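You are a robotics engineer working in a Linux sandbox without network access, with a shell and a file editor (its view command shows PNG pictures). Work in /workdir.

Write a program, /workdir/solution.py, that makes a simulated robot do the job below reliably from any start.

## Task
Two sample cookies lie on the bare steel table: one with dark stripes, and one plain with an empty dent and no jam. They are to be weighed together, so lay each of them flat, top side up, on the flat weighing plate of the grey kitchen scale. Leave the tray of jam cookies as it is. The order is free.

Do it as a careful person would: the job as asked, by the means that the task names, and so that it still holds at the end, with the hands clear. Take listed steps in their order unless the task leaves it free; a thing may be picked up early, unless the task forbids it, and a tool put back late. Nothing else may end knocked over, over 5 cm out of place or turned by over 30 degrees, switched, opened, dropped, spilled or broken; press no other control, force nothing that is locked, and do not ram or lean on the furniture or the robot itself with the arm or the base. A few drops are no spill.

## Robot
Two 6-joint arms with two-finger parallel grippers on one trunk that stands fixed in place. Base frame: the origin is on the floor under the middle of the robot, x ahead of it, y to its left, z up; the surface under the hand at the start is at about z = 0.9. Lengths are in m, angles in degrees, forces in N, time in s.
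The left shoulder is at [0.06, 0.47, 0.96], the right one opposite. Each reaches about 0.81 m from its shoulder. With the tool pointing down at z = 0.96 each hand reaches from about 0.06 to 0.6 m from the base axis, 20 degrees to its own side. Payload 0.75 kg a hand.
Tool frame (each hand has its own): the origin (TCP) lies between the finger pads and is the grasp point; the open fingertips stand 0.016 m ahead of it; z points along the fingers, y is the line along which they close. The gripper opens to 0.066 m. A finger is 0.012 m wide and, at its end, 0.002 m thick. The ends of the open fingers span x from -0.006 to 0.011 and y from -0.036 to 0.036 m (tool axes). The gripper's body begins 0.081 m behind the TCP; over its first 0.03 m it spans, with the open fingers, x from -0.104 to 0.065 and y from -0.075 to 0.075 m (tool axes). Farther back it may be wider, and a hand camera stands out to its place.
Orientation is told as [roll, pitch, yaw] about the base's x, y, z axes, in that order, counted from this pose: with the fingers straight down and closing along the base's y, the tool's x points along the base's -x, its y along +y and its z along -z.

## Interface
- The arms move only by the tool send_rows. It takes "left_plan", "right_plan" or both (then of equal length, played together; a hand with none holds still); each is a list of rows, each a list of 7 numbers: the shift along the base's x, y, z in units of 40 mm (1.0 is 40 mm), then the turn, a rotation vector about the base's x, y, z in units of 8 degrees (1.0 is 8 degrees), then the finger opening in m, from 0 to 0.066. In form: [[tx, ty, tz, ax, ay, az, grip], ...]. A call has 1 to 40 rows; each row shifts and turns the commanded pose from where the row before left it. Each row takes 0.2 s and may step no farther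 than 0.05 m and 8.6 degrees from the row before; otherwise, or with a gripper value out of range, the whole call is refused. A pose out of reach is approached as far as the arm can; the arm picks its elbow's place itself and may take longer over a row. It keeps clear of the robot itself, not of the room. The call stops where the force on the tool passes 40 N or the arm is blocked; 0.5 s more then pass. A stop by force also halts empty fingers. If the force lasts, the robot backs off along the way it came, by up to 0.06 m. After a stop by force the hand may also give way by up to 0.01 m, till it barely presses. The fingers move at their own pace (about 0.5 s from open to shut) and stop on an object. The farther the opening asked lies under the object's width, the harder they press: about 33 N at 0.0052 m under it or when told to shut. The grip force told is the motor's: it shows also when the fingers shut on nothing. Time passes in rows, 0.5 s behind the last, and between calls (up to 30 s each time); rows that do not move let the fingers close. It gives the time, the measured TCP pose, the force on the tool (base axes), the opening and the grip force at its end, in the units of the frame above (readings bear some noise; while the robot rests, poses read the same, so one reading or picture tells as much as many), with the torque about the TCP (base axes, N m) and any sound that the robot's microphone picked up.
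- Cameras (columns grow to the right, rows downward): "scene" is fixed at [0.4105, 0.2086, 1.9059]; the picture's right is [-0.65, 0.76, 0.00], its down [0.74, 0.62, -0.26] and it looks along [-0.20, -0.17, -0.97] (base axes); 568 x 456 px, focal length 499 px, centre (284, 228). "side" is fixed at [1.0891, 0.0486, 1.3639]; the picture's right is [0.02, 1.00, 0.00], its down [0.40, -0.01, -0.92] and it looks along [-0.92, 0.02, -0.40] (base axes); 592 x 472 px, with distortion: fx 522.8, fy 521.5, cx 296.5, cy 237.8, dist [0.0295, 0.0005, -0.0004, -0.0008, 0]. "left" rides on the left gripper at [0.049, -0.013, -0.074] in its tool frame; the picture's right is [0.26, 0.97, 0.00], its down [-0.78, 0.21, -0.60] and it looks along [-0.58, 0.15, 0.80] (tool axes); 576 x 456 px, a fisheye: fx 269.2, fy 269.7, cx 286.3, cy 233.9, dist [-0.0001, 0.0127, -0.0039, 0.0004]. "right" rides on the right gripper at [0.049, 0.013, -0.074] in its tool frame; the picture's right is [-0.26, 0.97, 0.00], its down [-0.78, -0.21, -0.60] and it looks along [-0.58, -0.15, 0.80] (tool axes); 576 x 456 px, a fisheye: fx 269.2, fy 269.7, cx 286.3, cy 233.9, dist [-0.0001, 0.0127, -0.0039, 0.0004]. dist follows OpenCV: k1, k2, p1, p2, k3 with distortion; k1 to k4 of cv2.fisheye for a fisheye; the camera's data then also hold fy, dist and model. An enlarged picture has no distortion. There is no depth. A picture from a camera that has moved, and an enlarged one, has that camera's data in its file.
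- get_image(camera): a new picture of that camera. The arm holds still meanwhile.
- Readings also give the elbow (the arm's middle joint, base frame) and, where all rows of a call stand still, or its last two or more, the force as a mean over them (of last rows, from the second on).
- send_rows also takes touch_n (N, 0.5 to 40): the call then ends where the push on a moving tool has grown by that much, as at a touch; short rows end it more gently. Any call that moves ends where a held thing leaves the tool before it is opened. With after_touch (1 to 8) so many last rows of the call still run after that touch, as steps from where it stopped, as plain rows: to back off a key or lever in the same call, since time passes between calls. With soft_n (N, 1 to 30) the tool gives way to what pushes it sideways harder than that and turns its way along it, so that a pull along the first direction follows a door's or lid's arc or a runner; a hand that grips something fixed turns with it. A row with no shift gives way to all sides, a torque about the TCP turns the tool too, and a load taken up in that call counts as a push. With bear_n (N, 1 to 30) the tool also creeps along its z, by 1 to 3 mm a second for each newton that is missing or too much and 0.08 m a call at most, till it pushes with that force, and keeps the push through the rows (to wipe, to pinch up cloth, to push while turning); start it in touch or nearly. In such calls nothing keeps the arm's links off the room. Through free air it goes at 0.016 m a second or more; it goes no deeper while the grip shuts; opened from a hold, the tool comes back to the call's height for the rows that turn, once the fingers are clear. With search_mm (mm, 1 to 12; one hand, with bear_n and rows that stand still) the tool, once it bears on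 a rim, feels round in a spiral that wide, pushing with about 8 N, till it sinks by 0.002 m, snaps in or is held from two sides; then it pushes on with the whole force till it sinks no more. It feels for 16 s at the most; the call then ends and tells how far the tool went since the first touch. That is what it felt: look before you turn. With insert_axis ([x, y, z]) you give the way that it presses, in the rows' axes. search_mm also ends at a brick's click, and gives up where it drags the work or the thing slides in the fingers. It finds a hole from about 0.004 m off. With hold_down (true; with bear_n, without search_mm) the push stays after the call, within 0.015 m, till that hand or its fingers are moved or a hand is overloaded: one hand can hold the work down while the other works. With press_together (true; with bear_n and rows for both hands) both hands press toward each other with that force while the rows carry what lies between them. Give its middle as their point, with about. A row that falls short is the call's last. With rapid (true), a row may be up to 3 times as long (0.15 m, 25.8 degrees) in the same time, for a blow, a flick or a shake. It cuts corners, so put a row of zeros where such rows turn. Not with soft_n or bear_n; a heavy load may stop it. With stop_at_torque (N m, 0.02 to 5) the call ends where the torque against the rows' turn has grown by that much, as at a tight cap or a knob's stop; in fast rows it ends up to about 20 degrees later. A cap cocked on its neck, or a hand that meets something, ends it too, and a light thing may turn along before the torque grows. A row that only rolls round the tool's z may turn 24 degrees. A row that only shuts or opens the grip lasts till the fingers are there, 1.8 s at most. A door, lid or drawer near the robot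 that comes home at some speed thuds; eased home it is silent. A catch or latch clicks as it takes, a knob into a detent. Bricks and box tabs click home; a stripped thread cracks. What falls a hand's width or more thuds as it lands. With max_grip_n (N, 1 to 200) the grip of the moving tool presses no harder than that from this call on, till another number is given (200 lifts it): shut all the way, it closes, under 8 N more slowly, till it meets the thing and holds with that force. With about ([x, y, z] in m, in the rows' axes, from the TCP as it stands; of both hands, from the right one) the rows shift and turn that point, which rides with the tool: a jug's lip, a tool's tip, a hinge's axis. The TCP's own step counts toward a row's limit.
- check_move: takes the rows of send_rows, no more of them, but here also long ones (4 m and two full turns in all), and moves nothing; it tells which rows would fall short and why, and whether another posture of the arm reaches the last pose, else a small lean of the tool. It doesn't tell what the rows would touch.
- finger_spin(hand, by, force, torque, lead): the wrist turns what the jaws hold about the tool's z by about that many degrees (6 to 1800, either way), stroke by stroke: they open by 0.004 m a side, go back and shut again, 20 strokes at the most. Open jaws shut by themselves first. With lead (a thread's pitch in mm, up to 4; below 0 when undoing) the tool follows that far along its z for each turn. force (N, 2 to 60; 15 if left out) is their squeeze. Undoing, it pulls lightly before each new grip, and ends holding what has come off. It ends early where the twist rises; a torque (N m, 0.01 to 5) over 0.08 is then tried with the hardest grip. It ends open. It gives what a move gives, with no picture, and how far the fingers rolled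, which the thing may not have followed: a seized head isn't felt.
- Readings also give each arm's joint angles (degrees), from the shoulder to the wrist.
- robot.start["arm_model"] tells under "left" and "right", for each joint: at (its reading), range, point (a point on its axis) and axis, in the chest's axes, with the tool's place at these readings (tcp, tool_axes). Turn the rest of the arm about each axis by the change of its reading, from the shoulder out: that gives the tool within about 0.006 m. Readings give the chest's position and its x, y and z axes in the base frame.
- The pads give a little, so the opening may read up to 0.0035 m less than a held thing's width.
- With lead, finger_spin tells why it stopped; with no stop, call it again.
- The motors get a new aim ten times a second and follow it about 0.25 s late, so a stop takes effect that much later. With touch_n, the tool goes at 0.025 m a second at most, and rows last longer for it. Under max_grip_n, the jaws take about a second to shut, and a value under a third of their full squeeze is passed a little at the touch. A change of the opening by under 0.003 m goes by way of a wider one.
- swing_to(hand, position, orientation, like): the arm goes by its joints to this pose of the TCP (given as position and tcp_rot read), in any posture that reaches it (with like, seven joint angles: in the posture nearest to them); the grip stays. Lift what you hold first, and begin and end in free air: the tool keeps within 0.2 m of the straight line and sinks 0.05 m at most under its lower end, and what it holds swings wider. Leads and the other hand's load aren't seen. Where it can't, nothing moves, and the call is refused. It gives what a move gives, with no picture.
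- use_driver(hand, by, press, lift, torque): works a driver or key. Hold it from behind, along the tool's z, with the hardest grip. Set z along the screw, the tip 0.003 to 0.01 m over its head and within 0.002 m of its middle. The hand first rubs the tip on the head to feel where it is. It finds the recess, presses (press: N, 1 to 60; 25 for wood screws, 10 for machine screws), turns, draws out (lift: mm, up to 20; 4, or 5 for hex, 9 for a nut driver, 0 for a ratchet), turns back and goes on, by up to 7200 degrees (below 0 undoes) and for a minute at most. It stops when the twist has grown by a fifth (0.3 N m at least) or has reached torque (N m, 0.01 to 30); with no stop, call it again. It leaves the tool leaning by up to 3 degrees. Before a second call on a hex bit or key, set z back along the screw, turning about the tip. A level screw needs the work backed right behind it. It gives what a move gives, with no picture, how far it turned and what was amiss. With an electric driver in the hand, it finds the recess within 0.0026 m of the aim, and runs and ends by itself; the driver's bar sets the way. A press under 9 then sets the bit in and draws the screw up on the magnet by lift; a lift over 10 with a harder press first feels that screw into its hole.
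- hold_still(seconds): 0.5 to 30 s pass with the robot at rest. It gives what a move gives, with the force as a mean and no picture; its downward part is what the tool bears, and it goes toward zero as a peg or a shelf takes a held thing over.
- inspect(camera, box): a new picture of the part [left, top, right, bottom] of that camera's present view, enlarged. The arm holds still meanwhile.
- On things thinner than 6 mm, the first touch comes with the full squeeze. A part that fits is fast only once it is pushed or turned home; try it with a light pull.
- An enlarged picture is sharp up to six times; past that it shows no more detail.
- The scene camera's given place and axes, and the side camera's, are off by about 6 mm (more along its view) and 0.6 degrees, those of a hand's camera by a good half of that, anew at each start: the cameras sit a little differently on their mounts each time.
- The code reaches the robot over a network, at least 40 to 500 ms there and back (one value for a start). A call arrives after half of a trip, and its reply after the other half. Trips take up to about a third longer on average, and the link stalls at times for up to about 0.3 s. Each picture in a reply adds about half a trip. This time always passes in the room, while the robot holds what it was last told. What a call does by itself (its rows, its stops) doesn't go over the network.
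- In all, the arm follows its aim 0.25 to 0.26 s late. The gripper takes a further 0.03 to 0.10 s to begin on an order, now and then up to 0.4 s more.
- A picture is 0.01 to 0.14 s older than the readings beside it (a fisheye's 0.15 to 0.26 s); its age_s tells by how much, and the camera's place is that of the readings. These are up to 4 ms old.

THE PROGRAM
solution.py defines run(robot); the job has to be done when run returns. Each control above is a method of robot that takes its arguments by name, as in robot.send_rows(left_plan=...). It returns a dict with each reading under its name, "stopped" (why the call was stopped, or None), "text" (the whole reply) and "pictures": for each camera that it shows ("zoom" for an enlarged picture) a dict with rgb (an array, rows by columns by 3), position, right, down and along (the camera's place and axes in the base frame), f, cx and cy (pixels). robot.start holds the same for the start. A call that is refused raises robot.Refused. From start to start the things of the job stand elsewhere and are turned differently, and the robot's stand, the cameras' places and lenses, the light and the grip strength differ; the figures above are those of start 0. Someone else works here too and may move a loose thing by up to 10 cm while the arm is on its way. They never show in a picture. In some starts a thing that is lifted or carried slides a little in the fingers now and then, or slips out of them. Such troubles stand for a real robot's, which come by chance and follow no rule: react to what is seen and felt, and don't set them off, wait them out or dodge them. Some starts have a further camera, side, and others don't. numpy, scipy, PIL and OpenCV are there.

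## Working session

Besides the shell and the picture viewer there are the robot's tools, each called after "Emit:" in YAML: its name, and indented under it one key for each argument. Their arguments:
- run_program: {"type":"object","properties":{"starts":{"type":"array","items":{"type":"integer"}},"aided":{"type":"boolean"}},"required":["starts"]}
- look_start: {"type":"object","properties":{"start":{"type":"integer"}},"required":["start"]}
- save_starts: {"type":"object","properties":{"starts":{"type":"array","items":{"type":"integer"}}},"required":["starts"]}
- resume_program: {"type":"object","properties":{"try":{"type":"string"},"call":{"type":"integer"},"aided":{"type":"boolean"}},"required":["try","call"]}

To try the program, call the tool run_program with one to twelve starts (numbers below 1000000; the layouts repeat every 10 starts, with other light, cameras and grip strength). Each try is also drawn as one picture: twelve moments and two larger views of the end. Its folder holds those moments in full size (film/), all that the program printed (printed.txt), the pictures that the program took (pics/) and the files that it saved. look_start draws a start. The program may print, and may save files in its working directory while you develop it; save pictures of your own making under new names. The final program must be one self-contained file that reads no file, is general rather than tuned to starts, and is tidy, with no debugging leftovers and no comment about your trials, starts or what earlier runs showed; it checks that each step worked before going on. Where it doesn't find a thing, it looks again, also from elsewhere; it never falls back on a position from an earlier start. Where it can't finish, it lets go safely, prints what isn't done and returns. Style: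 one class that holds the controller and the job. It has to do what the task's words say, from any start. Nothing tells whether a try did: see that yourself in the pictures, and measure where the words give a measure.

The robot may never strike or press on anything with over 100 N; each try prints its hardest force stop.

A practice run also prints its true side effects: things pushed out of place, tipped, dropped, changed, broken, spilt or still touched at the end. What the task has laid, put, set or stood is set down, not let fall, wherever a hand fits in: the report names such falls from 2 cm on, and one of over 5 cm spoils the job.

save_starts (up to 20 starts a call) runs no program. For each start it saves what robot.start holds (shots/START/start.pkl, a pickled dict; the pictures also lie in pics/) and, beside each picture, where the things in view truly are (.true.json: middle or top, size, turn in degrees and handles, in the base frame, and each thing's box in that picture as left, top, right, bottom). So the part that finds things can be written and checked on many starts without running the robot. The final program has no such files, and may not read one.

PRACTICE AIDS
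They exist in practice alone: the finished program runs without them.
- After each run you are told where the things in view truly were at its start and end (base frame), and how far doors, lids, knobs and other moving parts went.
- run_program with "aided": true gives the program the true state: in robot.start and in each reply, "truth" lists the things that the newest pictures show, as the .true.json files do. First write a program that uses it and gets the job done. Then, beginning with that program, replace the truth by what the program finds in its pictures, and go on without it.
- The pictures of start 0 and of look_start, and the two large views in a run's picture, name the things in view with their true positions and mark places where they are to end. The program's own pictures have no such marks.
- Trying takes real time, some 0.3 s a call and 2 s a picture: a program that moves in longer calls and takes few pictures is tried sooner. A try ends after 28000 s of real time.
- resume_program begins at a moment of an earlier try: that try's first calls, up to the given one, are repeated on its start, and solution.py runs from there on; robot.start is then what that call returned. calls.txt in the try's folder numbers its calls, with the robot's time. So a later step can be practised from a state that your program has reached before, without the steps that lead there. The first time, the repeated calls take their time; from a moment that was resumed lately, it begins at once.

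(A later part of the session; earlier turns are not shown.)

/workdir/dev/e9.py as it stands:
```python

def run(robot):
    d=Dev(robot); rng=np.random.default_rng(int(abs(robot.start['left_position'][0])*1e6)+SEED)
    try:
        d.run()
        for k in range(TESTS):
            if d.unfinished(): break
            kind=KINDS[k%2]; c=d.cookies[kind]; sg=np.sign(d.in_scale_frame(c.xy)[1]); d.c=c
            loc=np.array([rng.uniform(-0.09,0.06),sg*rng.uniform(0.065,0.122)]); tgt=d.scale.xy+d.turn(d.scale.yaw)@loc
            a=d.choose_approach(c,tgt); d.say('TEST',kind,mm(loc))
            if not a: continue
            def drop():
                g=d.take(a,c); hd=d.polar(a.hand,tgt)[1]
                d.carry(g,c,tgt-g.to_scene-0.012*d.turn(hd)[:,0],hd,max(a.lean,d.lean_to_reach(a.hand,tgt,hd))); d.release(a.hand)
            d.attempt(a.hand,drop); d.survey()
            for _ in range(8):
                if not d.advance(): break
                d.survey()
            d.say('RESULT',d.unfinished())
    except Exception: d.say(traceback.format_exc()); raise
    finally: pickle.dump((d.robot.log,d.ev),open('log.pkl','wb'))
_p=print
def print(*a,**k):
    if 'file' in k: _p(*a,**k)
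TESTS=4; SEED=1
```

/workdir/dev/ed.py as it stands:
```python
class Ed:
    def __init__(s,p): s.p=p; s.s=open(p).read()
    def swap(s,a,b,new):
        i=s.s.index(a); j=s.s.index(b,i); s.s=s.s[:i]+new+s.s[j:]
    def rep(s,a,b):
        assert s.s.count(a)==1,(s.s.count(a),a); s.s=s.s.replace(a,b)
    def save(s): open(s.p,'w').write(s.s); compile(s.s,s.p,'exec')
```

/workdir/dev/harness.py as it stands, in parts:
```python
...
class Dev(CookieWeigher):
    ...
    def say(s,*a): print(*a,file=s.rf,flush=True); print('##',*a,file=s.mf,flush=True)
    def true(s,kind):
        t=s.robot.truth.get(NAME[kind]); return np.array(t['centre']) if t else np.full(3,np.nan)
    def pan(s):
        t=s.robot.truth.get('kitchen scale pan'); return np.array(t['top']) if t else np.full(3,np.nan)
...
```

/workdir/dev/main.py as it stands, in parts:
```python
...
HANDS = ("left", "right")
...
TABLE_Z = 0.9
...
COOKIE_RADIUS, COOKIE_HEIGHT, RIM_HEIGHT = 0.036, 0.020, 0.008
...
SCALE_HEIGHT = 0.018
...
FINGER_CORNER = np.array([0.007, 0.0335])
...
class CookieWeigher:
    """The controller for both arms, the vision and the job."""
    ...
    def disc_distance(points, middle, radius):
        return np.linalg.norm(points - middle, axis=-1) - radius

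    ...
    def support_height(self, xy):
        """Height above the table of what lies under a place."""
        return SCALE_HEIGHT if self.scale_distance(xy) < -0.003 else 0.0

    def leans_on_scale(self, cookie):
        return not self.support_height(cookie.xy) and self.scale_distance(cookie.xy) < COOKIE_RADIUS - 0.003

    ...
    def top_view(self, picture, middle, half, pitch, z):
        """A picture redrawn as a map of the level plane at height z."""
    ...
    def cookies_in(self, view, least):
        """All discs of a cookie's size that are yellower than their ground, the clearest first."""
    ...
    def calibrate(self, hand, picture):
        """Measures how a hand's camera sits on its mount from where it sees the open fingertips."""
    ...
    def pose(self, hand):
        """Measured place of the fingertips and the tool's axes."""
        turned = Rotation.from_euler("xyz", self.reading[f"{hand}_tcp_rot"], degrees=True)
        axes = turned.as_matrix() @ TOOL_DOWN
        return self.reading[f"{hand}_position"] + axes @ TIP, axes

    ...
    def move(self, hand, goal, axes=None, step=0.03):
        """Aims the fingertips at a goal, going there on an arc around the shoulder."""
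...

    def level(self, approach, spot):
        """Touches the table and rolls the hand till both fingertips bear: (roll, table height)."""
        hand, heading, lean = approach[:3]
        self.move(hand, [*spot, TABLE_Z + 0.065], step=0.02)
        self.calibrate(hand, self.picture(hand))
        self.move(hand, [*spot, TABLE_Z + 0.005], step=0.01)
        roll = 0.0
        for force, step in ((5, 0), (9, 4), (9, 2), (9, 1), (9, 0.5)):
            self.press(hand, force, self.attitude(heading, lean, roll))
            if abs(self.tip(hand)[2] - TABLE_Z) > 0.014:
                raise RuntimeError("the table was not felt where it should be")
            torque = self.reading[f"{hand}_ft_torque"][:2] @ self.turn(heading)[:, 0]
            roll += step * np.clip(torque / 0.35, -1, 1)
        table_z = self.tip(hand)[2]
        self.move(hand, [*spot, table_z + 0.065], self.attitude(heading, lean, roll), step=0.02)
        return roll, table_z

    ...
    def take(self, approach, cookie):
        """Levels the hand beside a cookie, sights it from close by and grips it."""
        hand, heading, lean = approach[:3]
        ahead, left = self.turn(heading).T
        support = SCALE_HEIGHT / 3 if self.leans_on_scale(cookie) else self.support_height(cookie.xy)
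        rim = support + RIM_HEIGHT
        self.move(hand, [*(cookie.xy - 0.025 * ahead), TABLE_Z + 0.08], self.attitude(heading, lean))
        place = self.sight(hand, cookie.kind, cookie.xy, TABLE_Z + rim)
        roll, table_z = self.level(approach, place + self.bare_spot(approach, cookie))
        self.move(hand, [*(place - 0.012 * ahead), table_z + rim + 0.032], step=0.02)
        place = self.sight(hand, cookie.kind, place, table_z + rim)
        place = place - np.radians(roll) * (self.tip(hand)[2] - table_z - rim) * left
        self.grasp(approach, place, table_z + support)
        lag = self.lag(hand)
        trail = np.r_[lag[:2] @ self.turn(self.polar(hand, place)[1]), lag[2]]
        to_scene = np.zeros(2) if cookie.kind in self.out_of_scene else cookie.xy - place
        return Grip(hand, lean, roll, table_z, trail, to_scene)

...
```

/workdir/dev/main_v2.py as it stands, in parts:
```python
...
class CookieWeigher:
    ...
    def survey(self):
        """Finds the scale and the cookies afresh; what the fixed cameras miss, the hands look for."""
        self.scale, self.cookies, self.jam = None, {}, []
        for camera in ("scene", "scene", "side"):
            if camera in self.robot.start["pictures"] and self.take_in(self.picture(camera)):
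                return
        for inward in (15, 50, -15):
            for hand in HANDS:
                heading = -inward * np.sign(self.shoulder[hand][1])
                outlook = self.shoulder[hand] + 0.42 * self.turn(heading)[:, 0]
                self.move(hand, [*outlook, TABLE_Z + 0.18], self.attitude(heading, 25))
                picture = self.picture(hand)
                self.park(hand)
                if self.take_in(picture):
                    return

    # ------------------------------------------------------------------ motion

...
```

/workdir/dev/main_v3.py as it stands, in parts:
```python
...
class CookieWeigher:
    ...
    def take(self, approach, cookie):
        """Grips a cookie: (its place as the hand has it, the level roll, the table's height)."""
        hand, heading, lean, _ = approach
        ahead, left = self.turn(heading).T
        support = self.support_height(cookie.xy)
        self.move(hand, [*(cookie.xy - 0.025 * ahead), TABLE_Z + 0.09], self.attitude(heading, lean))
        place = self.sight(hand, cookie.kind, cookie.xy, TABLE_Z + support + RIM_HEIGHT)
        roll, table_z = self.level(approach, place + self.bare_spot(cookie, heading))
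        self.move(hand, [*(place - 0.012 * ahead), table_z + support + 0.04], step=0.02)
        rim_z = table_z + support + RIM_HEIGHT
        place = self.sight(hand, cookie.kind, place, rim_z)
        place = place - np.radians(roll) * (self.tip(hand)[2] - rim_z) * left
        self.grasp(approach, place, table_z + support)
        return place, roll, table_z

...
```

```bash
cd /workdir && sed -n 242,293p dev/main.py; python3 dev/res.py '024_*'
```

```text
    def find_scale(self, picture, yaws=range(-180, 180, 4)):
        z = TABLE_Z + SCALE_HEIGHT
        rough = self.match_scale(self.top_view(picture, TABLE_MIDDLE, TABLE_HALF, 0.003, z), yaws)
        if rough.score < 0.4:
            return None
        return self.match_scale(self.top_view(picture, rough.xy, 0.165, 0.001, z),
                                rough.yaw + np.arange(-3, 3.1, 0.75))

    def picture(self, camera, box=None):
        """A new picture, or a part of it enlarged, with a hand camera's place corrected."""
        if box is None:
            picture = self.robot.get_image(camera=camera)["pictures"][camera]
        else:
            picture = self.robot.inspect(camera=camera, box=box)["pictures"]["zoom"]
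        shift = self.pose(camera)[1] @ self.mount_error[camera] if camera in HANDS else np.zeros(3)
        return {**picture, "position": picture["position"] - shift}

    def close_up(self, camera, wide, xy, half, z):
        """An enlarged picture around a place, which `wide` shows from the same viewpoint."""
        pixels = self.project(wide, xy + self.lattice(half, half).reshape(-1, 2), z)
        size = wide["rgb"].shape[1::-1]
        low, high = pixels.min(axis=0).clip(0, size), pixels.max(axis=0).clip(0, size)
        return self.picture(camera, [int(v) for v in (*low, *high)] if (high - low).min() > 16 else None)

    def calibrate(self, hand, picture):
        """Measures how a hand's camera sits on its mount from where it sees the open fingertips."""
        tip, axes = self.pose(hand)
        in_tool_axes = self.swivel(picture, axes.T, tip)
        x, y = np.moveaxis(self.lattice(0.008, 0.0004), -1, 0)
        errors = []
        for side in (-1, 1):
            corner = tip[:2] + FINGER_CORNER * [1, side]
            view = self.top_view(in_tool_axes, corner, 0.02, 0.0004, tip[2])
            wedge = np.maximum(-side * y, 0.85 * x + 0.53 * side * y)
            scores = self.outline_fit(view, self.edges(view, [0, 1, 0], 0.0005, 200), wedge, 0.0004)
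            errors.append(self.best_place(view, scores) - corner)
        if np.all(np.abs(errors[0] - errors[1]) < [0.002, 0.011]):
            self.mount_error[hand] = self.mount_error[hand] + [*np.mean(errors, axis=0), 0]

    def take_in(self, picture):
        """Adds what a picture shows from steeply above to what is known."""
        self.scale = self.scale or self.find_scale(picture)
        *foot, height = picture["position"] - np.array([0, 0, TABLE_Z])
        view = self.top_view(picture, TABLE_MIDDLE, TABLE_HALF, 0.002, TABLE_Z + SCALE_HEIGHT)
        found = [cookie for cookie in self.cookies_in(view, 0.5) if np.linalg.norm(cookie.xy - foot) < height]
        self.jam += [cookie.xy for cookie in found if cookie.kind == "jam"]
        for rough in found:
            on_tray = any(np.linalg.norm(rough.xy - xy) < 0.06 for xy in self.jam)
            if rough.kind in KINDS and rough.kind not in self.cookies and not on_tray:
                z = TABLE_Z + RIM_HEIGHT + (self.support_height(rough.xy) if self.scale else 0)
                self.cookies[rough.kind] = self.find_cookie(picture, rough.kind, rough.xy, z, 0.4) or rough

== 024_start13 => P(-53,-325) S(-92,320)
 rP sw0 L-4 tr42 @28 z2.1 [60.9,0,65.1,64.7] dz-4..1 low-0.2 F13 t3 w63.9 for(27,-30) => P(34,-33) S(-92,320)
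 FAIL call 67 S the S cookie is not under the hand => P(34,-33) S(-105,386)
 lS sw0 L-8 tr42 @93 z2.7 [65.4,64.7] dz0..1 SLIP => P(34,-33) S(-75,320)
 lS sw0 L-8 tr42 @123 z2.3 [64.9,64.8] dz-4..-2 low3.8 F15 t3 w63.3 for(-23,26) => P(34,-33) S(-21,21)
TEST S (-59.3,85.2)  lS sw0 L12 tr-6 @173 z0.8 [65.1,64.7] dz-7..-2 => P(35,-34) S(-37,45)
 lS sw0 L4 tr15 @202 z0.8 [65.7,64.8] dz-7..-3 low-0.1 F16 t2 w64.7 for(-23,26) => P(34,-33) S(-22,20)
TEST P (-89.7,-95.1)  rP sw15 L18 tr2 @248 z0.6 [61.8,0,62.7,62.2] dz-7..4 => P(-31,-58) S(-22,20)
 rP sw-50 L2 tr14 @277 z1.1 [0.0] SLIP => P(-4,-53) S(-19,22)
 rP sw-5 L8 tr2 @303 z0.2 [64.6,64.1] dz-3..-2 low-0.8 F11 t3 w63.9 for(30,-33) => P(33,-30) S(-19,22)
TEST S (-37.3,112.0)  lS sw0 L12 tr-8 @352 z0.7 [65.1,64.7] dz2..2 => P(38,-33) S(-19,18)
 rP sw20 L20 tr2 @382 z0.9 [57.0,0,58.7,58.0] dz-8..-4 low0.3 F15 t1 w55.3 for(31,-34) => P(40,-25) S(-21,21)
 rP sw25 L22 tr2 @426 z0.7 [57.3,0,57.1,56.7] dz-8..-2 SLIP => P(26,-37) S(-20,21)
TEST P (11.3,-81.8)  rP sw15 L16 tr2 @459 z0.6 [60.9,0,61.6,61.0] dz-6..0 => P(12,-109)t19 S(-22,21)
 rP sw50 L2 tr-8 @490 z-0.6 [62.4,62.0] dz-4..1 low-0.3 F12 t19 w60.7 for(30,-33) => P(35,-32) S(-21,21)
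== 024_start2 => P(-21,-293) S(-63,218)
 lS sw0 L-8 tr42 @25 z1.5 [65.5,65.2] dz-4..-1 low2.7 F15 t3 w64.0 for(27,30) => P(-21,-293) S(27,28)
 FAIL call 64 P the P cookie is not under the hand => P(36,-369) S(27,28)
 rP sw0 L-4 tr42 @90 z1.2 [65.3,64.6] dz2..3 SLIP => P(38,-307) S(27,28)
 rP sw0 L-4 tr42 @120 z1.3 [65.2,65.0] dz-3..6 low-1.8 F14 t6 w64.0 for(-26,-29) => P(-24,-27) S(28,28)
TEST S (-52.8,98.4)  lS sw-20 L12 tr2 @169 z-0.0 [65.5,65.2] dz-5..6 => P(-25,-27) S(-39,112)t18
 lS sw-45 L-8 tr-8 @202 z4.2 [61.1,0] SLIP => P(-25,-27) S(-36,111)t19
 lS sw-30 L-8 tr-8 @228 z3.8 [58.0,55.4] dz-14..-14 SLIP => P(-25,-27) S(-26,111)t19
 lS sw-50 L-8 tr-8 @255 z5.5 [63.2,61.2] dz-5..-5 SLIP => P(-25,-27) S(-22,113)t18
 lS sw-35 L-8 tr-8 @282 z3.6 [62.4,53.4] SLIP => P(-25,-27) S(-13,112)t18
 lS sw-55 L-8 tr-8 @311 z4.6 [61.5,56.3] dz-6..-6 SLIP => P(-25,-27) S(-9,113)t17
 lS sw-40 L-8 tr-8 @338 z3.0 [62.3,61.9] dz-11..-11 SLIP => P(-25,-27) S(2,112)t18
 lS sw-50 L-8 tr-8 @365 z4.9 [0.0,0] FAIL call 365 S the fingers closed without the cookie => P(-25,-27) S(2,112)t18
 lS sw-35 L-8 tr-8 @391 z2.9 [61.0,60.1] dz-7..-7 SLIP => P(-25,-27) S(12,112)t18
RESULT ['S']
== 024_start24 => P(-47,-162) S(-31,222)
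 rP sw0 L-8 tr42 @25 z2.1 [65.4,64.8] dz-3..0 low-2.0 F15 t1 w62.3 for(27,-30) => P(26,-22) S(-31,223)
 lS sw0 L-8 tr42 @71 z1.0 [65.7,64.7] dz-3..0 low0.0 F14 t1 w63.5 for(-28,31) => P(26,-22) S(-29,26)
TEST S (5.5,76.5)  lS sw-50 L2 tr0 @116 z0.8 [65.5,64.7] dz0..3 => P(27,-23) S(8,73)
 lS sw0 L-2 tr15 @146 z2.1 [65.4,64.9] dz-2..0 low1.0 F14 t0 w64.7 for(-27,30) => P(27,-24) S(-29,25)
TEST P (-85.8,-99.7)  rP sw20 L10 tr0 @185 z0.7 [64.4,63.9] dz-6..8 => P(-92,-103)t22 S(-29,26)
 rP sw35 L-8 tr-8 @218 z4.1 [63.1,62.7] dz-4..1 low5.7 F15 t64 w62.3 for(26,-29) => P(30,-16) S(-29,26)
TEST S (-32.8,70.0)  lS sw-45 L2 tr2 @260 z1.8 [65.2,65.0] dz-4..2 => P(30,-16) S(-36,66)
 lS sw0 L-8 tr15 @291 z1.8 [65.2,65.1] dz0..0 low-0.3 F16 t0 w64.7 for(-28,32) => P(30,-16) S(-29,29)
TEST P (7.8,-81.0)  rP sw25 L12 tr4 @333 z0.1 [65.2,64.7] dz-4..-4 => P(36,14) S(-31,32)
== 024_start3 => P(-53,-325) S(-92,320)
 lS sw0 L-4 tr42 @25 z1.8 [65.3,64.9] dz-6..0 low2.9 F15 t7 w63.0 for(27,30) => P(-53,-326) S(28,19)
 rP sw0 L-8 tr42 @76 z2.4 [65.2,64.7] dz-6..-1 low-0.3 F16 t0 w63.4 for(-29,-31) => P(-21,-29) S(29,19)
TEST S (-36.3,113.6)  lS sw-25 L20 tr-2 @130 z1.0 [62.4,0,62.7,62.1] dz-10..2 => P(-26,-34) S(-38,113)t18
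 lS sw-45 L-4 tr-8 @164 z4.8 [61.9,59.7] dz-2..-2 SLIP => P(-26,-34) S(-24,112)t18
 lS sw-45 L-4 tr-8 @191 z1.6 [0.0,0] FAIL call 191 S the fingers closed without the cookie => P(-26,-34) S(-27,113)t17
 lS sw-45 L-4 tr-8 @217 z2.4 [59.5,57.7] dz-5..-5 SLIP => P(-26,-34) S(-25,112)t18
 lS sw-25 L-4 tr-8 @244 z4.1 [62.3,61.0] dz-5..-5 SLIP => P(-26,-34) S(-8,112)t18
 lS sw-45 L-4 tr-8 @271 z4.8 [58.9,0] SLIP => P(-26,-34) S(-3,112)t18
 lS sw-30 L-4 tr-8 @297 z4.1 [62.0,60.9] dz-5..-5 SLIP => P(-26,-34) S(21,113)t17
 lS sw-50 L2 tr-8 @324 z2.7 [62.4,61.9] dz-5..8 low1.6 F15 t20 w55.9 for(24,27) => P(-26,-34) S(29,10)
TEST P (44.4,-106.2)  rP sw50 L12 tr0 @366 z0.3 [64.5,63.4] dz-5..4 => P(48,-106)t20 S(32,12)
 rP sw50 L16 tr-8 @397 z1.6 [61.0,60.7] dz-6..1 low0.8 F15 t1 w57.4 for(-30,-33) => P(-25,-27) S(32,12)
TEST S (17.9,66.7)  lS sw-35 L26 tr0 @441 z0.9 [64.3,63.7] dz-9..-3 => P(-29,-30) S(21,62)
 lS sw0 L10 tr18 @472 z0.8 [64.9,64.6] dz-6..-4 low-0.0 F14 t2 w64.5 for(24,28) => P(-29,-30) S(25,26)
TEST P (-58.8,-76.6)  rP sw20 L10 tr-4 @513 z0.7 [0.0,0] => P(-19,-7) S(35,38)
 lP sw25 L18 tr2 @542 z0.5 [57.4,0,59.3,58.5] dz-8..-6 low1.8 F13 t0 w57.6 for(-27,-30) => P(-22,-36) S(36,39)
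```

```bash
cd /workdir && cp dev/main.py dev/main_v4.py && PYTHONPATH=dev python3 - <<'E'
from ed import Ed
e=Ed('dev/main.py')
e.rep('''        support = SCALE_HEIGHT / 3 if self.leans_on_scale(cookie) else self.support_height(cookie.xy)
        rim = support + RIM_HEIGHT
''','''        support = self.support_height(cookie.xy)
        rim = support + RIM_HEIGHT + self.leans_on_scale(cookie) * SCALE_HEIGHT / 2
''')
e.save()
E
sed -i 's/^TESTS=4; SEED=1/TESTS=4; SEED=1/' dev/e9.py; cat dev/main.py dev/harness.py dev/e9.py > solution.py
```

```text
(no output)
```

Emit:
run_program:
  starts: [2,3,24]
  aided: true

```text
start 2: the program ran to its end; ended at 663 s after 405 calls; force stops 0; side effects: none; picture: runs/025_start2/film.png
truly, at the start (base frame, m): striped cookie middle [0.395, 0.268, 0.91], turned 98.0 degrees; kitchen scale pan top [0.458, 0.05, 0.918], turned -90.0 degrees; plain test cookie middle [0.437, -0.243, 0.91], turned 120.0 degrees; kitchen scale tare button middle [0.354, -0.005, 0.919], slid to -0.0 (shut 0.0, open 0.002); kitchen scale middle [0.44, 0.05, 0.909], turned -90.0 degrees; jam cookie middle [0.658, 0.209, 0.913], turned 128.0 degrees; jam cookie middle [0.654, 0.098, 0.913], turned -115.0 degrees; jam cookie middle [0.66, 0.295, 0.912], turned 18.0 degrees; jam cookie middle [0.648, -0.109, 0.913], turned -45.0 degrees; jam cookie middle [0.658, -0.009, 0.913], turned -63.0 degrees; jam cookie middle [0.66, -0.217, 0.913], turned 56.0 degrees
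truly, at the end (base frame, m): striped cookie middle [0.487, 0.062, 0.928], turned -136.0 degrees; kitchen scale pan top [0.457, 0.05, 0.918], turned -90.0 degrees; plain test cookie middle [0.425, 0.034, 0.928], turned 91.0 degrees; kitchen scale tare button middle [0.353, -0.005, 0.919], slid to -0.0 (shut 0.0, open 0.002); kitchen scale middle [0.439, 0.05, 0.909], turned -90.0 degrees
truly, parts that move: kitchen scale tare button slides from 0 (shut) to 2 (open) mm: -0 at the start, -0 to -0 on the way, -0 at the end

start 3: the program ran to its end; ended at 763 s after 489 calls; force stops 0; side effects: none; picture: runs/025_start3/film.png
truly, at the start (base frame, m): striped cookie middle [0.366, 0.32, 0.91], turned 134.0 degrees; kitchen scale pan top [0.458, 0.0, 0.918], turned -90.0 degrees; plain test cookie middle [0.405, -0.325, 0.91], turned 167.0 degrees; kitchen scale tare button middle [0.354, -0.055, 0.919], slid to -0.0 (shut 0.0, open 0.002); kitchen scale middle [0.44, 0.0, 0.909], turned -90.0 degrees; jam cookie middle [0.648, -0.159, 0.913], turned -45.0 degrees; jam cookie middle [0.658, -0.059, 0.913], turned -63.0 degrees; jam cookie middle [0.66, -0.267, 0.913], turned 56.0 degrees; jam cookie middle [0.654, 0.048, 0.913], turned -115.0 degrees; jam cookie middle [0.658, 0.159, 0.913], turned 128.0 degrees; jam cookie middle [0.66, 0.245, 0.912], turned 18.0 degrees
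truly, at the end (base frame, m): striped cookie middle [0.484, 0.026, 0.928], turned 175.0 degrees; kitchen scale pan top [0.457, 0.0, 0.918], turned -90.0 degrees; plain test cookie middle [0.437, -0.028, 0.928], turned 140.0 degrees; kitchen scale tare button middle [0.353, -0.055, 0.919], slid to -0.0 (shut 0.0, open 0.002); kitchen scale middle [0.439, 0.0, 0.909], turned -90.0 degrees
truly, parts that move: kitchen scale tare button slides from 0 (shut) to 2 (open) mm: -0 at the start, -0 to -0 on the way, -0 at the end

start 24: the program ran to its end; ended at 556 s after 409 calls; force stops 0; side effects: none; picture: runs/025_start24/film.png
truly, at the start (base frame, m): striped cookie middle [0.377, 0.222, 0.91], turned 29.0 degrees; kitchen scale pan top [0.408, 0.0, 0.918], turned -90.0 degrees; plain test cookie middle [0.361, -0.162, 0.91], turned -149.0 degrees; kitchen scale tare button middle [0.304, -0.055, 0.919], slid to -0.0 (shut 0.0, open 0.002); kitchen scale middle [0.39, 0.0, 0.909], turned -90.0 degrees; jam cookie middle [0.608, 0.159, 0.913], turned 128.0 degrees; jam cookie middle [0.61, 0.245, 0.912], turned 18.0 degrees; jam cookie middle [0.604, 0.048, 0.913], turned -115.0 degrees; jam cookie middle [0.598, -0.159, 0.913], turned -45.0 degrees; jam cookie middle [0.608, -0.059, 0.913], turned -63.0 degrees; jam cookie middle [0.61, -0.267, 0.913], turned 56.0 degrees; jam cookie middle [0.706, 0.153, 0.913], turned 180.0 degrees
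truly, at the end (base frame, m): striped cookie middle [0.376, 0.038, 0.928], turned -56.0 degrees; kitchen scale pan top [0.407, 0.0, 0.918], turned -90.0 degrees; plain test cookie middle [0.427, -0.024, 0.928], turned -173.0 degrees; kitchen scale tare button middle [0.303, -0.054, 0.919], slid to -0.0 (shut 0.0, open 0.002); kitchen scale middle [0.389, 0.0, 0.909], turned -90.0 degrees
truly, parts that move: kitchen scale tare button slides from 0 (shut) to 2 (open) mm: -0 at the start, -0 to -0 on the way, -0 at the end
```

```bash
cd /workdir && python3 dev/res.py '025_*'
```

```text
== 025_start2 => P(-21,-293) S(-63,218)
 lS sw0 L-8 tr42 @25 z1.2 [65.6,65.2] dz-5..-1 low2.7 F16 t2 w64.3 for(27,30) => P(-21,-293) S(28,27)
 FAIL call 66 P the P cookie is not under the hand => P(-91,-359) S(28,27)
 rP sw0 L-4 tr42 @92 z1.2 [65.1,64.8] dz-5..0 SLIP => P(-60,-305) S(28,27)
 rP sw0 L-4 tr42 @122 z2.0 [64.8,64.8] dz-6..1 low-1.4 F13 t5 w64.1 for(-26,-29) => P(-27,-28) S(28,27)
TEST S (-52.8,98.4)  lS sw-15 L14 tr2 @172 z0.4 [64.5,64.2] dz-5..5 => P(-27,-28) S(-53,113)t17
 lS sw-45 L-8 tr-8 @205 z3.9 [63.5,63.3] dz-5..1 low3.2 F18 t26 w61.1 for(26,29) => P(-27,-31) S(29,14)
TEST P (-34.9,-106.7)  lP sw15 L14 tr-6 @251 z1.0 [64.9,64.6] dz-1..11 => P(-44,-114)t17 S(29,14)
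 rP sw40 L-4 tr-8 @281 z1.4 [62.0,61.3] dz-6..3 low-1.9 F15 t33 w59.6 for(-30,-32) => P(-28,-28) S(29,14)
TEST S (-88.8,88.3)  lS sw-40 L20 tr-2 @323 z0.8 [65.3,65.2] dz-6..9 => P(-30,-29) S(-85,113)t17
 lS sw-45 L-8 tr-8 @356 z4.2 [62.9,62.3] dz-5..-1 low3.4 F11 t29 w58.1 for(25,29) => P(-29,-32) S(28,10)
TEST P (-48.4,-74.2)  rP sw45 L20 tr0 @400 z2.3 [64.7,62.0] dz-20..-20 => P(-32,-16) S(30,12)
== 025_start24 => P(-47,-162) S(-31,222)
 rP sw0 L-8 tr42 @25 z1.3 [65.4,65.0] dz-2..0 low-2.1 F16 t2 w63.1 for(27,-30) => P(23,-25) S(-31,223)
 lS sw0 L-8 tr42 @72 z1.8 [65.2,64.8] dz-3..0 low0.2 F16 t1 w63.8 for(-28,31) => P(23,-26) S(-28,24)
TEST S (5.5,76.5)  lS sw0 L2 tr-8 @119 z2.0 [65.2,64.9] dz0..8 => P(26,-28) S(4,78)
 lS sw0 L-2 tr21 @149 z1.4 [65.4,65.2] dz-1..0 low-0.7 F15 t0 w64.7 for(-26,29) => P(27,-28) S(-26,27)
TEST P (-85.8,-99.7)  rP sw10 L10 tr0 @190 z0.7 [63.5,63.2] dz-5..8 => P(-86,-106)t20 S(-26,27)
 rP sw35 L-8 tr-8 @223 z4.9 [63.2,63.1] dz-7..-3 SLIP => P(4,-33) S(-28,38)
TEST S (-32.8,70.0)  lS sw50 L-2 tr6 @256 z1.2 [65.2,64.6] dz1..2 => P(4,-33) S(-31,67)
 lS sw0 L-8 tr15 @286 z1.6 [65.3,64.9] dz-2..1 low-0.5 F15 t0 w64.1 for(-30,33) => P(5,-35) S(-28,28)
TEST P (7.8,-81.0)  rP sw5 L4 tr0 @330 z0.8 [65.1,64.3] dz-5..1 => P(5,-81) S(-31,39)
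 rP sw0 L-6 tr15 @360 z2.1 [65.1,64.9] dz1..1 SLIP => P(20,-61) S(-31,39)
 rP sw0 L2 tr20 @388 z0.3 [64.7,64.5] dz-4..-2 low-1.9 F15 t3 w64.5 for(22,-25) => P(20,-24) S(-31,38)
== 025_start3 => P(-53,-325) S(-92,320)
 lS sw0 L-4 tr42 @25 z1.9 [65.3,65.0] dz-5..-1 low3.1 F15 t6 w63.0 for(27,30) => P(-53,-325) S(30,19)
 FAIL call 60 P the table was not felt where it should be => P(-54,-421) S(30,19)
 rP sw0 L-8 tr42 @89 z1.5 [61.7,0,65.4,65.0] dz-3..5 low-0.4 F14 t2 w63.9 for(-29,-31) => P(-25,-32) S(30,19)
TEST S (-36.3,113.6)  lS sw-20 L20 tr4 @144 z0.7 [61.8,0,65.0,64.9] dz-11..1 => P(-27,-33) S(-31,112)t18
 lS sw-45 L-4 tr-8 @178 z4.0 [63.0,62.2] dz-9..8 low2.6 F13 t42 w54.5 for(24,27) => P(-29,-35) S(27,8)
TEST P (44.4,-106.2)  rP sw20 L8 tr-6 @216 z1.1 [56.8,57.0] dz-12..15 => P(53,-102)t22 S(40,13)
 lS sw0 L22 tr18 @247 z-0.0 [65.3,65.2] dz-10..-4 low-1.5 F14 t0 w64.4 for(27,30) => P(54,-104)t21 S(29,28)
 rP sw50 L18 tr-8 @290 z1.2 [62.2,61.4] dz-5..0 low2.1 F12 t22 w61.6 for(-26,-29) => P(-27,-26) S(29,29)
TEST S (17.9,66.7)  lS sw0 L18 tr21 @332 z-0.5 [65.1,64.5] dz-5..-2 => P(-27,-26) S(15,69)
 lS sw0 L8 tr19 @363 z0.9 [65.1,64.9] dz-5..-3 low-0.3 F16 t2 w64.8 for(26,29) => P(-27,-27) S(27,25)
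TEST P (-58.8,-76.6)  lP sw20 L20 tr0 @408 z0.9 [59.0,0,59.2,58.9] dz-9..-1 => P(-55,-76) S(27,26)
 rP sw45 L-6 tr0 @441 z1.8 [0.0,0,0,0] FAIL call 441 P the fingers closed without the cookie => P(-56,-48) S(27,26)
 rP sw-30 L2 tr18 @467 z1.4 [65.0,64.8] dz-1..0 low-0.9 F15 t1 w64.3 for(-27,-30) => P(-20,-28) S(27,26)
```

```bash
cd /workdir && grep -n -E '^(5[2-9]|6[0-3]) |##' runs/025_start3/moves.txt | sed -n 6,28p | cut -c1-190; python3 - <<'E'
import pickle
L=pickle.load(open('/workdir/runs/025_start3/log.pkl','rb'))[0]
for i,x in enumerate(L[:14]): print(i,x['n'],x['cam'],x['tag'][0],x['truth'].get('plain test cookie',{}).get('centre'))
E
```

```text
41:##   carry dz [-1, -3, -2, -3, -4, -4, -5]
49:##   lower 6 steps, off (2.4,0.1) z (3.1) Fz 14.9 tilt 6 w 0.063
53:##   laid for (27.0,30.0)
54:52 77.3 l mv tip (455.8,49.2,96.8) lag (0.3,1.4,-27.0) F [ 2.  1. -7.] roll -4.6 w 0.0664 0.1
55:53 80.6 l mv tip (156.9,214.0,141.4) lag (3.7,3.5,1.4) F [13.  1.  4.] roll -1.0 w 0.0664 0.1
56:## survey@54 scale (460.0,9.0) 0.75 0.73 | striped 0.86 rel(29.2,16.6) true(30.0,19.0) t0 | plain 0.84 rel(-59.3,-327.3) true(-53.0,-325.0) t0
57:55 87.1 r mv tip (377.9,-329.7,81.6) lag (-4.1,1.1,1.6) F [-16.   0.  -6.] roll 1.0 w 0.0659 0.1
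58:## sight (409.0,-327.0)
59:57 89.0 r mv tip (370.3,-386.9,63.8) lag (0.4,0.7,-1.2) F [16.  1.  2.] roll 1.3 w 0.0659 0.0
60:59 91.5 r mv tip (371.6,-387.7,20.5) lag (1.5,-0.4,15.5) F [ 6.  2. 27.] roll 0.8 w 0.0655 0.1
61:60 93.4 r press tip (371.3,-387.8,20.9) lag (1.1,-0.5,10.0) F [ 1.  1. 17.] roll 0.8 w 0.0656 0.0
62:##   FAIL call 60 plain the table was not felt where it should be
63:61 95.2 r mv tip (354.1,-392.9,41.6) lag (-4.9,0.9,-9.4) F [ -1.   1. -10.] roll 1.2 w 0.066 0.1
64:62 96.5 r mv tip (313.9,-403.4,113.4) lag (-1.6,-0.0,-6.6) F [-1. -0. -9.] roll 1.2 w 0.066 0.0
65:63 99.0 r mv tip (157.3,-214.9,136.7) lag (3.1,-4.1,-3.3) F [13. -1.  7.] roll 1.0 w 0.066 0.0
66:## survey@64 scale (460.0,9.0) 0.75 0.72 | striped 0.86 rel(29.2,16.6) true(30.0,19.0) t0 | plain 0.84 rel(-60.5,-422.2) true(-54.0,-421.0) t0
68:## sight (407.0,-425.0)
78:## sight (406.0,-424.0)
79:##  right plain head 9 swerve 0 lean -8 travel (42.0) roll -2.5 table (0.4) place-true (1.5,-1.7) mount (3.6,3.2,0.0)
92:##   grasp@89 z(1.5) along(13.1,0.3) w [61.7, 0.0, 65.4, 65.0] 18.8
106:##   carry dz [5, -1, 0, 0, 0, -2, -2, -3]
116:##   lower 8 steps, off (1.5,0.5) z (-0.4) Fz 14.2 tilt 2 w 0.0639
120:##   laid for (-29.0,-31.0)
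0 3 scene survey [0.405, -0.325, 0.91]
1 5 left sight [0.405, -0.325, 0.91]
2 7 left level [0.405, -0.325, 0.91]
3 16 left sight [0.405, -0.325, 0.91]
4 40 scene sight [0.405, -0.325, 0.91]
5 48 left low [0.405, -0.325, 0.91]
6 54 scene survey [0.405, -0.325, 0.91]
7 56 right sight [0.405, -0.325, 0.91]
8 58 right level [0.408, -0.419, 0.91]
9 64 scene survey [0.404, -0.421, 0.91]
10 66 right sight [0.404, -0.421, 0.91]
11 68 right level [0.404, -0.421, 0.91]
12 77 right sight [0.404, -0.421, 0.91]
13 103 scene sight [0.416, -0.055, 0.945]
```

```bash
cd /workdir && PYTHONPATH=dev python3 - <<'E'
from ed import Ed
e=Ed('dev/main.py')
e.rep('''    def level(self, approach, spot):
''','''    def cookie_below(self, hand, picture):
        """Whether a picture from the hand shows a cookie under either fingertip."""
        tip, axes = self.pose(hand)
        fingers = tip[:2] + np.outer([-1, 1], FINGER_CORNER[1] * axes[:2, 1])
        view = self.top_view(picture, tip[:2], 0.12, 0.002, TABLE_Z + RIM_HEIGHT)
        return any(self.disc_distance(fingers, cookie.xy, COOKIE_RADIUS).min() < 0.004
                   for cookie in self.cookies_in(view, 0.4))

    def level(self, approach, spot):
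''')
e.rep('''        self.calibrate(hand, self.picture(hand))
        self.move(hand, [*spot, TABLE_Z + 0.005], step=0.01)
''','''        picture = self.picture(hand)
        self.calibrate(hand, picture)
        if self.cookie_below(hand, picture):
            raise RuntimeError("the table under the fingers is not bare")
        self.move(hand, [*spot, TABLE_Z + 0.005], step=0.01)
''')
e.save()
E
cat > dev/t8.py <<'E'
import pickle,glob,sys,numpy as np
sys.path.insert(0,'dev')
from main import *
c=CookieWeigher.__new__(CookieWeigher); n=0; ds=[]
for r in sorted(glob.glob('runs/02[0-5]_*/log.pkl')+glob.glob('runs/01[7-9]_*/log.pkl')):
    for x in pickle.load(open(r,'rb'))[0]:
        if x['tag'] and x['tag'][0]=='level' and x['cam'] in HANDS:
            h=x['cam']; c.reading=x['read']; p=dict(x['pic']); p['position']=np.array(p['position'])-c.pose(h)[1]@x['mount'][h]
            n+=1
            tip,axes=c.pose(h); fingers = tip[:2] + np.outer([-1, 1], FINGER_CORNER[1] * axes[:2, 1])
            f=c.cookies_in(c.top_view(p, tip[:2], 0.12, 0.002, TABLE_Z + RIM_HEIGHT),0.3)
            d=min([(c.disc_distance(fingers,k.xy,COOKIE_RADIUS).min(),k.score) for k in f],default=(1,0)); ds.append((round(d[0]*1e3),round(float(d[1]),2)))
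            if c.cookie_below(h,p): print(r,x['n'],d)
print(n,sorted(ds)[:15])
E
python3 dev/t8.py
cat > dev/e10.py <<'E'

class Blind(Dev):
    def picture(s,camera,box=None):
        p=super().picture(camera,box)
        if camera=='scene':
            h,w=p['rgb'].shape[:2]; v,u=np.mgrid[:h,:w]
            d=((u-p['cx'])/p['f'])[...,None]*np.array(p['right'])+((v-p['cy'])/p['f'])[...,None]*np.array(p['down'])+np.array(p['along'])
            P=p['position']+d*((0.9-p['position'][2])/d[...,2])[...,None]
            rgb=p['rgb'].copy(); m=np.abs(P[...,1]-s.pan()[1])>LIMIT; rgb[m]=128; p={**p,'rgb':rgb}
        return p
def run(robot):
    d=Blind(robot)
    try: d.run()
    except Exception: d.say(traceback.format_exc()); raise
    finally: pickle.dump((d.robot.log,d.ev),open('log.pkl','wb'))
LIMIT=0.26
E
cat dev/main.py dev/harness.py dev/e10.py > solution.py
python3 - <<'E'
import json,glob
for s in range(10):
    f=glob.glob(f'/workdir/shots/{s}/pics/*scene*.true.json') or glob.glob(f'/workdir/shots/{s}/*scene*.true.json')
    t=json.load(open(f[0])); t=t['things'] if isinstance(t,dict) else t
    print(s,[(x['name'][:7],(x.get('centre') or x.get('top'))[:2]) for x in t if x['name'] in('striped cookie','plain test cookie','kitchen scale pan')])
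E
```

```text
runs/025_start2/log.pkl 56 (np.float64(-0.012725985583460428), np.float32(0.8838998))
runs/025_start3/log.pkl 58 (np.float64(-0.0022459968392503082), np.float32(0.85969967))
184 [(-13, 0.88), (-2, 0.86), (10, 0.77), (15, 0.3), (15, 0.43), (15, 0.7), (15, 0.87), (16, 0.38), (16, 0.51), (16, 0.63), (16, 0.64), (16, 0.64), (16, 0.65), (16, 0.71), (16, 0.79)]
0 [('striped', [0.332, 0.397]), ('kitchen', [0.408, 0.05]), ('plain t', [0.379, -0.228])]
1 [('striped', [0.424, 0.185]), ('kitchen', [0.408, 0.0]), ('plain t', [0.384, -0.227])]
2 [('striped', [0.395, 0.268]), ('kitchen', [0.458, 0.05]), ('plain t', [0.437, -0.243])]
3 [('striped', [0.366, 0.32]), ('kitchen', [0.458, 0.0]), ('plain t', [0.405, -0.325])]
4 [('striped', [0.377, 0.222]), ('kitchen', [0.408, 0.0]), ('plain t', [0.361, -0.162])]
5 [('striped', [0.454, 0.326]), ('kitchen', [0.458, 0.05]), ('plain t', [0.526, -0.129])]
6 [('striped', [0.298, 0.286]), ('kitchen', [0.408, 0.0]), ('plain t', [0.347, -0.165])]
7 [('striped', [0.353, 0.165]), ('kitchen', [0.408, 0.0]), ('plain t', [0.317, -0.309])]
8 [('striped', [0.332, 0.22]), ('kitchen', [0.408, 0.0]), ('plain t', [0.329, -0.181])]
9 [('striped', [0.476, 0.165]), ('kitchen', [0.458, 0.0]), ('plain t', [0.447, -0.308])]
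```

Emit:
run_program:
  starts: [30,33,36,37,39]
  aided: true

```text
start 30: the program ran to its end; ended at 518 s after 247 calls; force stops 0; side effects: none; picture: runs/026_start30/film.png
truly, at the start (base frame, m): striped cookie middle [0.332, 0.397, 0.91], turned -44.0 degrees; kitchen scale pan top [0.408, 0.05, 0.918], turned -90.0 degrees; plain test cookie middle [0.379, -0.228, 0.91], turned 142.0 degrees; kitchen scale tare button middle [0.304, -0.005, 0.919], slid to -0.0 (shut 0.0, open 0.002); kitchen scale middle [0.39, 0.05, 0.909], turned -90.0 degrees; jam cookie middle [0.598, -0.109, 0.913], turned -45.0 degrees; jam cookie middle [0.608, -0.009, 0.913], turned -63.0 degrees; jam cookie middle [0.61, -0.217, 0.913], turned 56.0 degrees; jam cookie middle [0.604, 0.098, 0.913], turned -115.0 degrees; jam cookie middle [0.608, 0.209, 0.913], turned 128.0 degrees; jam cookie middle [0.61, 0.295, 0.912], turned 18.0 degrees; jam cookie middle [0.706, -0.09, 0.913], turned 58.0 degrees
truly, at the end (base frame, m): striped cookie middle [0.332, 0.397, 0.91], turned -44.0 degrees; kitchen scale pan top [0.408, 0.05, 0.918], turned -90.0 degrees; plain test cookie middle [0.384, 0.083, 0.928], turned 144.0 degrees; kitchen scale tare button middle [0.304, -0.005, 0.919], slid to -0.0 (shut 0.0, open 0.002); kitchen scale middle [0.39, 0.05, 0.909], turned -90.0 degrees
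truly, parts that move: kitchen scale tare button slides from 0 (shut) to 2 (open) mm: -0 at the start, -0 to -0 on the way, -0 at the end
The right hand starts over: stopped in row 5 (right hand): the held thing left the tool; the commanded pose is now the measured one
The right hand starts over: stopped in row 2 (right hand): the held thing left the tool; the commanded pose is now the measured one
Not done: the striped cookie is not seen lying on the weighing plate.

start 33: the program ran to its end; ended at 54 s after 22 calls; force stops 0; side effects: none; picture: runs/026_start33/film.png
truly, at the start (base frame, m): striped cookie middle [0.366, 0.32, 0.91], turned 134.0 degrees; kitchen scale pan top [0.458, 0.0, 0.918], turned -90.0 degrees; plain test cookie middle [0.405, -0.325, 0.91], turned 167.0 degrees; kitchen scale tare button middle [0.354, -0.055, 0.919], slid to -0.0 (shut 0.0, open 0.002); kitchen scale middle [0.44, 0.0, 0.909], turned -90.0 degrees; jam cookie middle [0.648, -0.159, 0.913], turned -45.0 degrees; jam cookie middle [0.66, -0.267, 0.913], turned 56.0 degrees; jam cookie middle [0.658, -0.059, 0.913], turned -63.0 degrees; jam cookie middle [0.654, 0.048, 0.913], turned -115.0 degrees; jam cookie middle [0.658, 0.159, 0.913], turned 128.0 degrees; jam cookie middle [0.66, 0.245, 0.912], turned 18.0 degrees
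truly, at the end (base frame, m): striped cookie middle [0.366, 0.32, 0.91], turned 134.0 degrees; kitchen scale pan top [0.458, 0.0, 0.918], turned -90.0 degrees; plain test cookie middle [0.405, -0.325, 0.91], turned 167.0 degrees; kitchen scale tare button middle [0.354, -0.055, 0.919], slid to -0.0 (shut 0.0, open 0.002); kitchen scale middle [0.44, 0.0, 0.909], turned -90.0 degrees
truly, parts that move: kitchen scale tare button slides from 0 (shut) to 2 (open) mm: -0 at the start, -0 to -0 on the way, -0 at the end
Not done: the striped cookie is not seen lying on the weighing plate.
Not done: the plain cookie is not seen lying on the weighing plate.

start 36: the program ran to its end; ended at 107 s after 48 calls; force stops 0; side effects: none; picture: runs/026_start36/film.png
truly, at the start (base frame, m): striped cookie middle [0.298, 0.286, 0.91], turned -135.0 degrees; kitchen scale pan top [0.408, 0.0, 0.918], turned -90.0 degrees; plain test cookie middle [0.347, -0.165, 0.91], turned 141.0 degrees; kitchen scale tare button middle [0.304, -0.055, 0.919], slid to -0.0 (shut 0.0, open 0.002); kitchen scale middle [0.39, 0.0, 0.909], turned -90.0 degrees; jam cookie middle [0.608, 0.159, 0.913], turned 128.0 degrees; jam cookie middle [0.61, 0.245, 0.912], turned 18.0 degrees; jam cookie middle [0.604, 0.048, 0.913], turned -115.0 degrees; jam cookie middle [0.608, -0.059, 0.913], turned -63.0 degrees; jam cookie middle [0.598, -0.159, 0.913], turned -45.0 degrees; jam cookie middle [0.706, 0.153, 0.913], turned 180.0 degrees; jam cookie middle [0.61, -0.267, 0.913], turned 56.0 degrees; jam cookie middle [0.716, 0.251, 0.913], turned -85.0 degrees; jam cookie middle [0.71, 0.044, 0.913], turned -5.0 degrees
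truly, at the end (base frame, m): striped cookie middle [0.298, 0.286, 0.91], turned -135.0 degrees; kitchen scale pan top [0.408, 0.0, 0.918], turned -90.0 degrees; plain test cookie middle [0.352, -0.254, 0.91], turned 135.0 degrees; kitchen scale tare button middle [0.304, -0.055, 0.919], slid to -0.0 (shut 0.0, open 0.002); kitchen scale middle [0.39, 0.0, 0.909], turned -90.0 degrees
truly, parts that move: kitchen scale tare button slides from 0 (shut) to 2 (open) mm: -0 at the start, -0 to -0 on the way, -0 at the end
The right hand starts over: the table under the fingers is not bare
Not done: the striped cookie is not seen lying on the weighing plate.
Not done: the plain cookie is not seen lying on the weighing plate.

start 37: the program ran to its end; ended at 166 s after 96 calls; force stops 0; side effects: none; picture: runs/026_start37/film.png
truly, at the start (base frame, m): striped cookie middle [0.353, 0.165, 0.91], turned 80.0 degrees; kitchen scale pan top [0.408, 0.0, 0.918], turned -90.0 degrees; plain test cookie middle [0.317, -0.309, 0.91], turned -13.0 degrees; kitchen scale tare button middle [0.304, -0.055, 0.919], slid to -0.0 (shut 0.0, open 0.002); kitchen scale middle [0.39, 0.0, 0.909], turned -90.0 degrees; jam cookie middle [0.598, -0.159, 0.913], turned -45.0 degrees; jam cookie middle [0.61, -0.267, 0.913], turned 56.0 degrees; jam cookie middle [0.608, -0.059, 0.913], turned -63.0 degrees; jam cookie middle [0.604, 0.048, 0.913], turned -115.0 degrees; jam cookie middle [0.608, 0.159, 0.913], turned 128.0 degrees; jam cookie middle [0.705, -0.14, 0.913], turned 58.0 degrees; jam cookie middle [0.717, -0.263, 0.913], turned -165.0 degrees; jam cookie middle [0.61, 0.245, 0.912], turned 18.0 degrees; jam cookie middle [0.714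, -0.057, 0.913], turned 158.0 degrees
truly, at the end (base frame, m): striped cookie middle [0.435, -0.037, 0.928], turned 79.0 degrees; kitchen scale pan top [0.408, 0.0, 0.918], turned -90.0 degrees; plain test cookie middle [0.317, -0.309, 0.91], turned -13.0 degrees; kitchen scale tare button middle [0.304, -0.055, 0.919], slid to -0.0 (shut 0.0, open 0.002); kitchen scale middle [0.39, 0.0, 0.909], turned -90.0 degrees
truly, parts that move: kitchen scale tare button slides from 0 (shut) to 2 (open) mm: -0 at the start, -0 to -0 on the way, -0 at the end
Not done: the plain cookie is not seen lying on the weighing plate.

start 39: the program ran to its end; ended at 310 s after 191 calls; force stops 0; side effects: none; picture: runs/026_start39/film.png
truly, at the start (base frame, m): striped cookie middle [0.476, 0.165, 0.91], turned 153.0 degrees; kitchen scale pan top [0.458, 0.0, 0.918], turned -90.0 degrees; plain test cookie middle [0.447, -0.308, 0.91], turned 93.0 degrees; kitchen scale tare button middle [0.354, -0.055, 0.919], slid to -0.0 (shut 0.0, open 0.002); kitchen scale middle [0.44, 0.0, 0.909], turned -90.0 degrees; jam cookie middle [0.65, 0.934, 1.045], turned 99.0 degrees; jam cookie middle [0.651, 0.924, 0.969], turned -65.0 degrees; jam cookie middle [0.657, 0.918, 0.893], turned -126.0 degrees; jam cookie middle [0.648, -0.159, 0.913], turned -45.0 degrees; jam cookie middle [0.658, -0.059, 0.913], turned -63.0 degrees
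truly, at the end (base frame, m): striped cookie middle [0.49, 0.021, 0.928], turned -178.0 degrees; kitchen scale pan top [0.458, 0.0, 0.918], turned -90.0 degrees; plain test cookie middle [0.433, -0.037, 0.928], turned 132.0 degrees; kitchen scale tare button middle [0.354, -0.055, 0.919], slid to -0.0 (shut 0.0, open 0.002); kitchen scale middle [0.44, 0.0, 0.909], turned -90.0 degrees
truly, parts that move: kitchen scale tare button slides from 0 (shut) to 2 (open) mm: -0 at the start, -0 to -0 on the way, -0 at the end
The right hand starts over: stopped in row 4 (right hand): the held thing left the tool; the commanded pose is now the measured one
The left hand starts over: stopped in row 4 (left hand): the held thing left the tool; the commanded pose is now the measured one
The left hand starts over: stopped in row 4 (left hand): the held thing left the tool; the commanded pose is now the measured one
Both sample cookies lie on the weighing plate.
```

```bash
cd /workdir && python3 dev/res.py '026_*'
```

```text
== 026_start30 => P(-29,-278)
 rP sw0 L-8 tr42 @44 z1.3 [65.1,64.5] dz0..1 low2.3 F13 t1 w61.9 for(-25,-196) => P(-14,-195)
 rP sw0 L4 tr42 @104 z2.1 [64.8,64.5] dz-3..0 SLIP => P(-23,-179)
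 rP sw0 L4 tr42 @155 z0.9 [65.3,64.6] dz-7..0 SLIP => P(-12,-162)
 rP sw0 L4 tr42 @205 z1.1 [65.4,64.6] dz-5..-2 low3.4 F13 t7 w63.9 for(-27,30) => P(-24,33)
== 026_start33 =>
== 026_start36 => P(-61,-165)
 FAIL call 26 P the table under the fingers is not bare =>
== 026_start37 => S(-55,165)
 lS sw0 L2 tr42 @47 z1.8 [61.4,0,65.6,64.9] dz-5..4 low-2.7 F16 t6 w64.0 for(27,-30) => S(27,-37)
== 026_start39 => P(-11,-308) S(18,165)
 rP sw0 L-8 tr42 @32 z1.1 [65.4,65.1] dz-3..0 SLIP => P(1,-245) S(18,165)
 lS sw0 L-2 tr30 @61 z1.5 [65.7,65.2] dz-2..5 SLIP => P(1,-245) S(25,113)t18
 lS sw-50 L6 tr-8 @92 z0.9 [56.7,55.8] dz-2..-2 SLIP => P(1,-245) S(23,113)t18
 lS sw-30 L4 tr-8 @119 z2.2 [61.0,59.9] dz-4..-1 low-1.9 F16 t36 w57.3 for(27,30) => P(1,-245) S(32,21)
 rP sw0 L-8 tr42 @167 z1.5 [57.5,0,65.5,65.1] dz-8..2 low-1.2 F11 t2 w64.0 for(-27,-30) => P(-25,-37) S(32,21)
```

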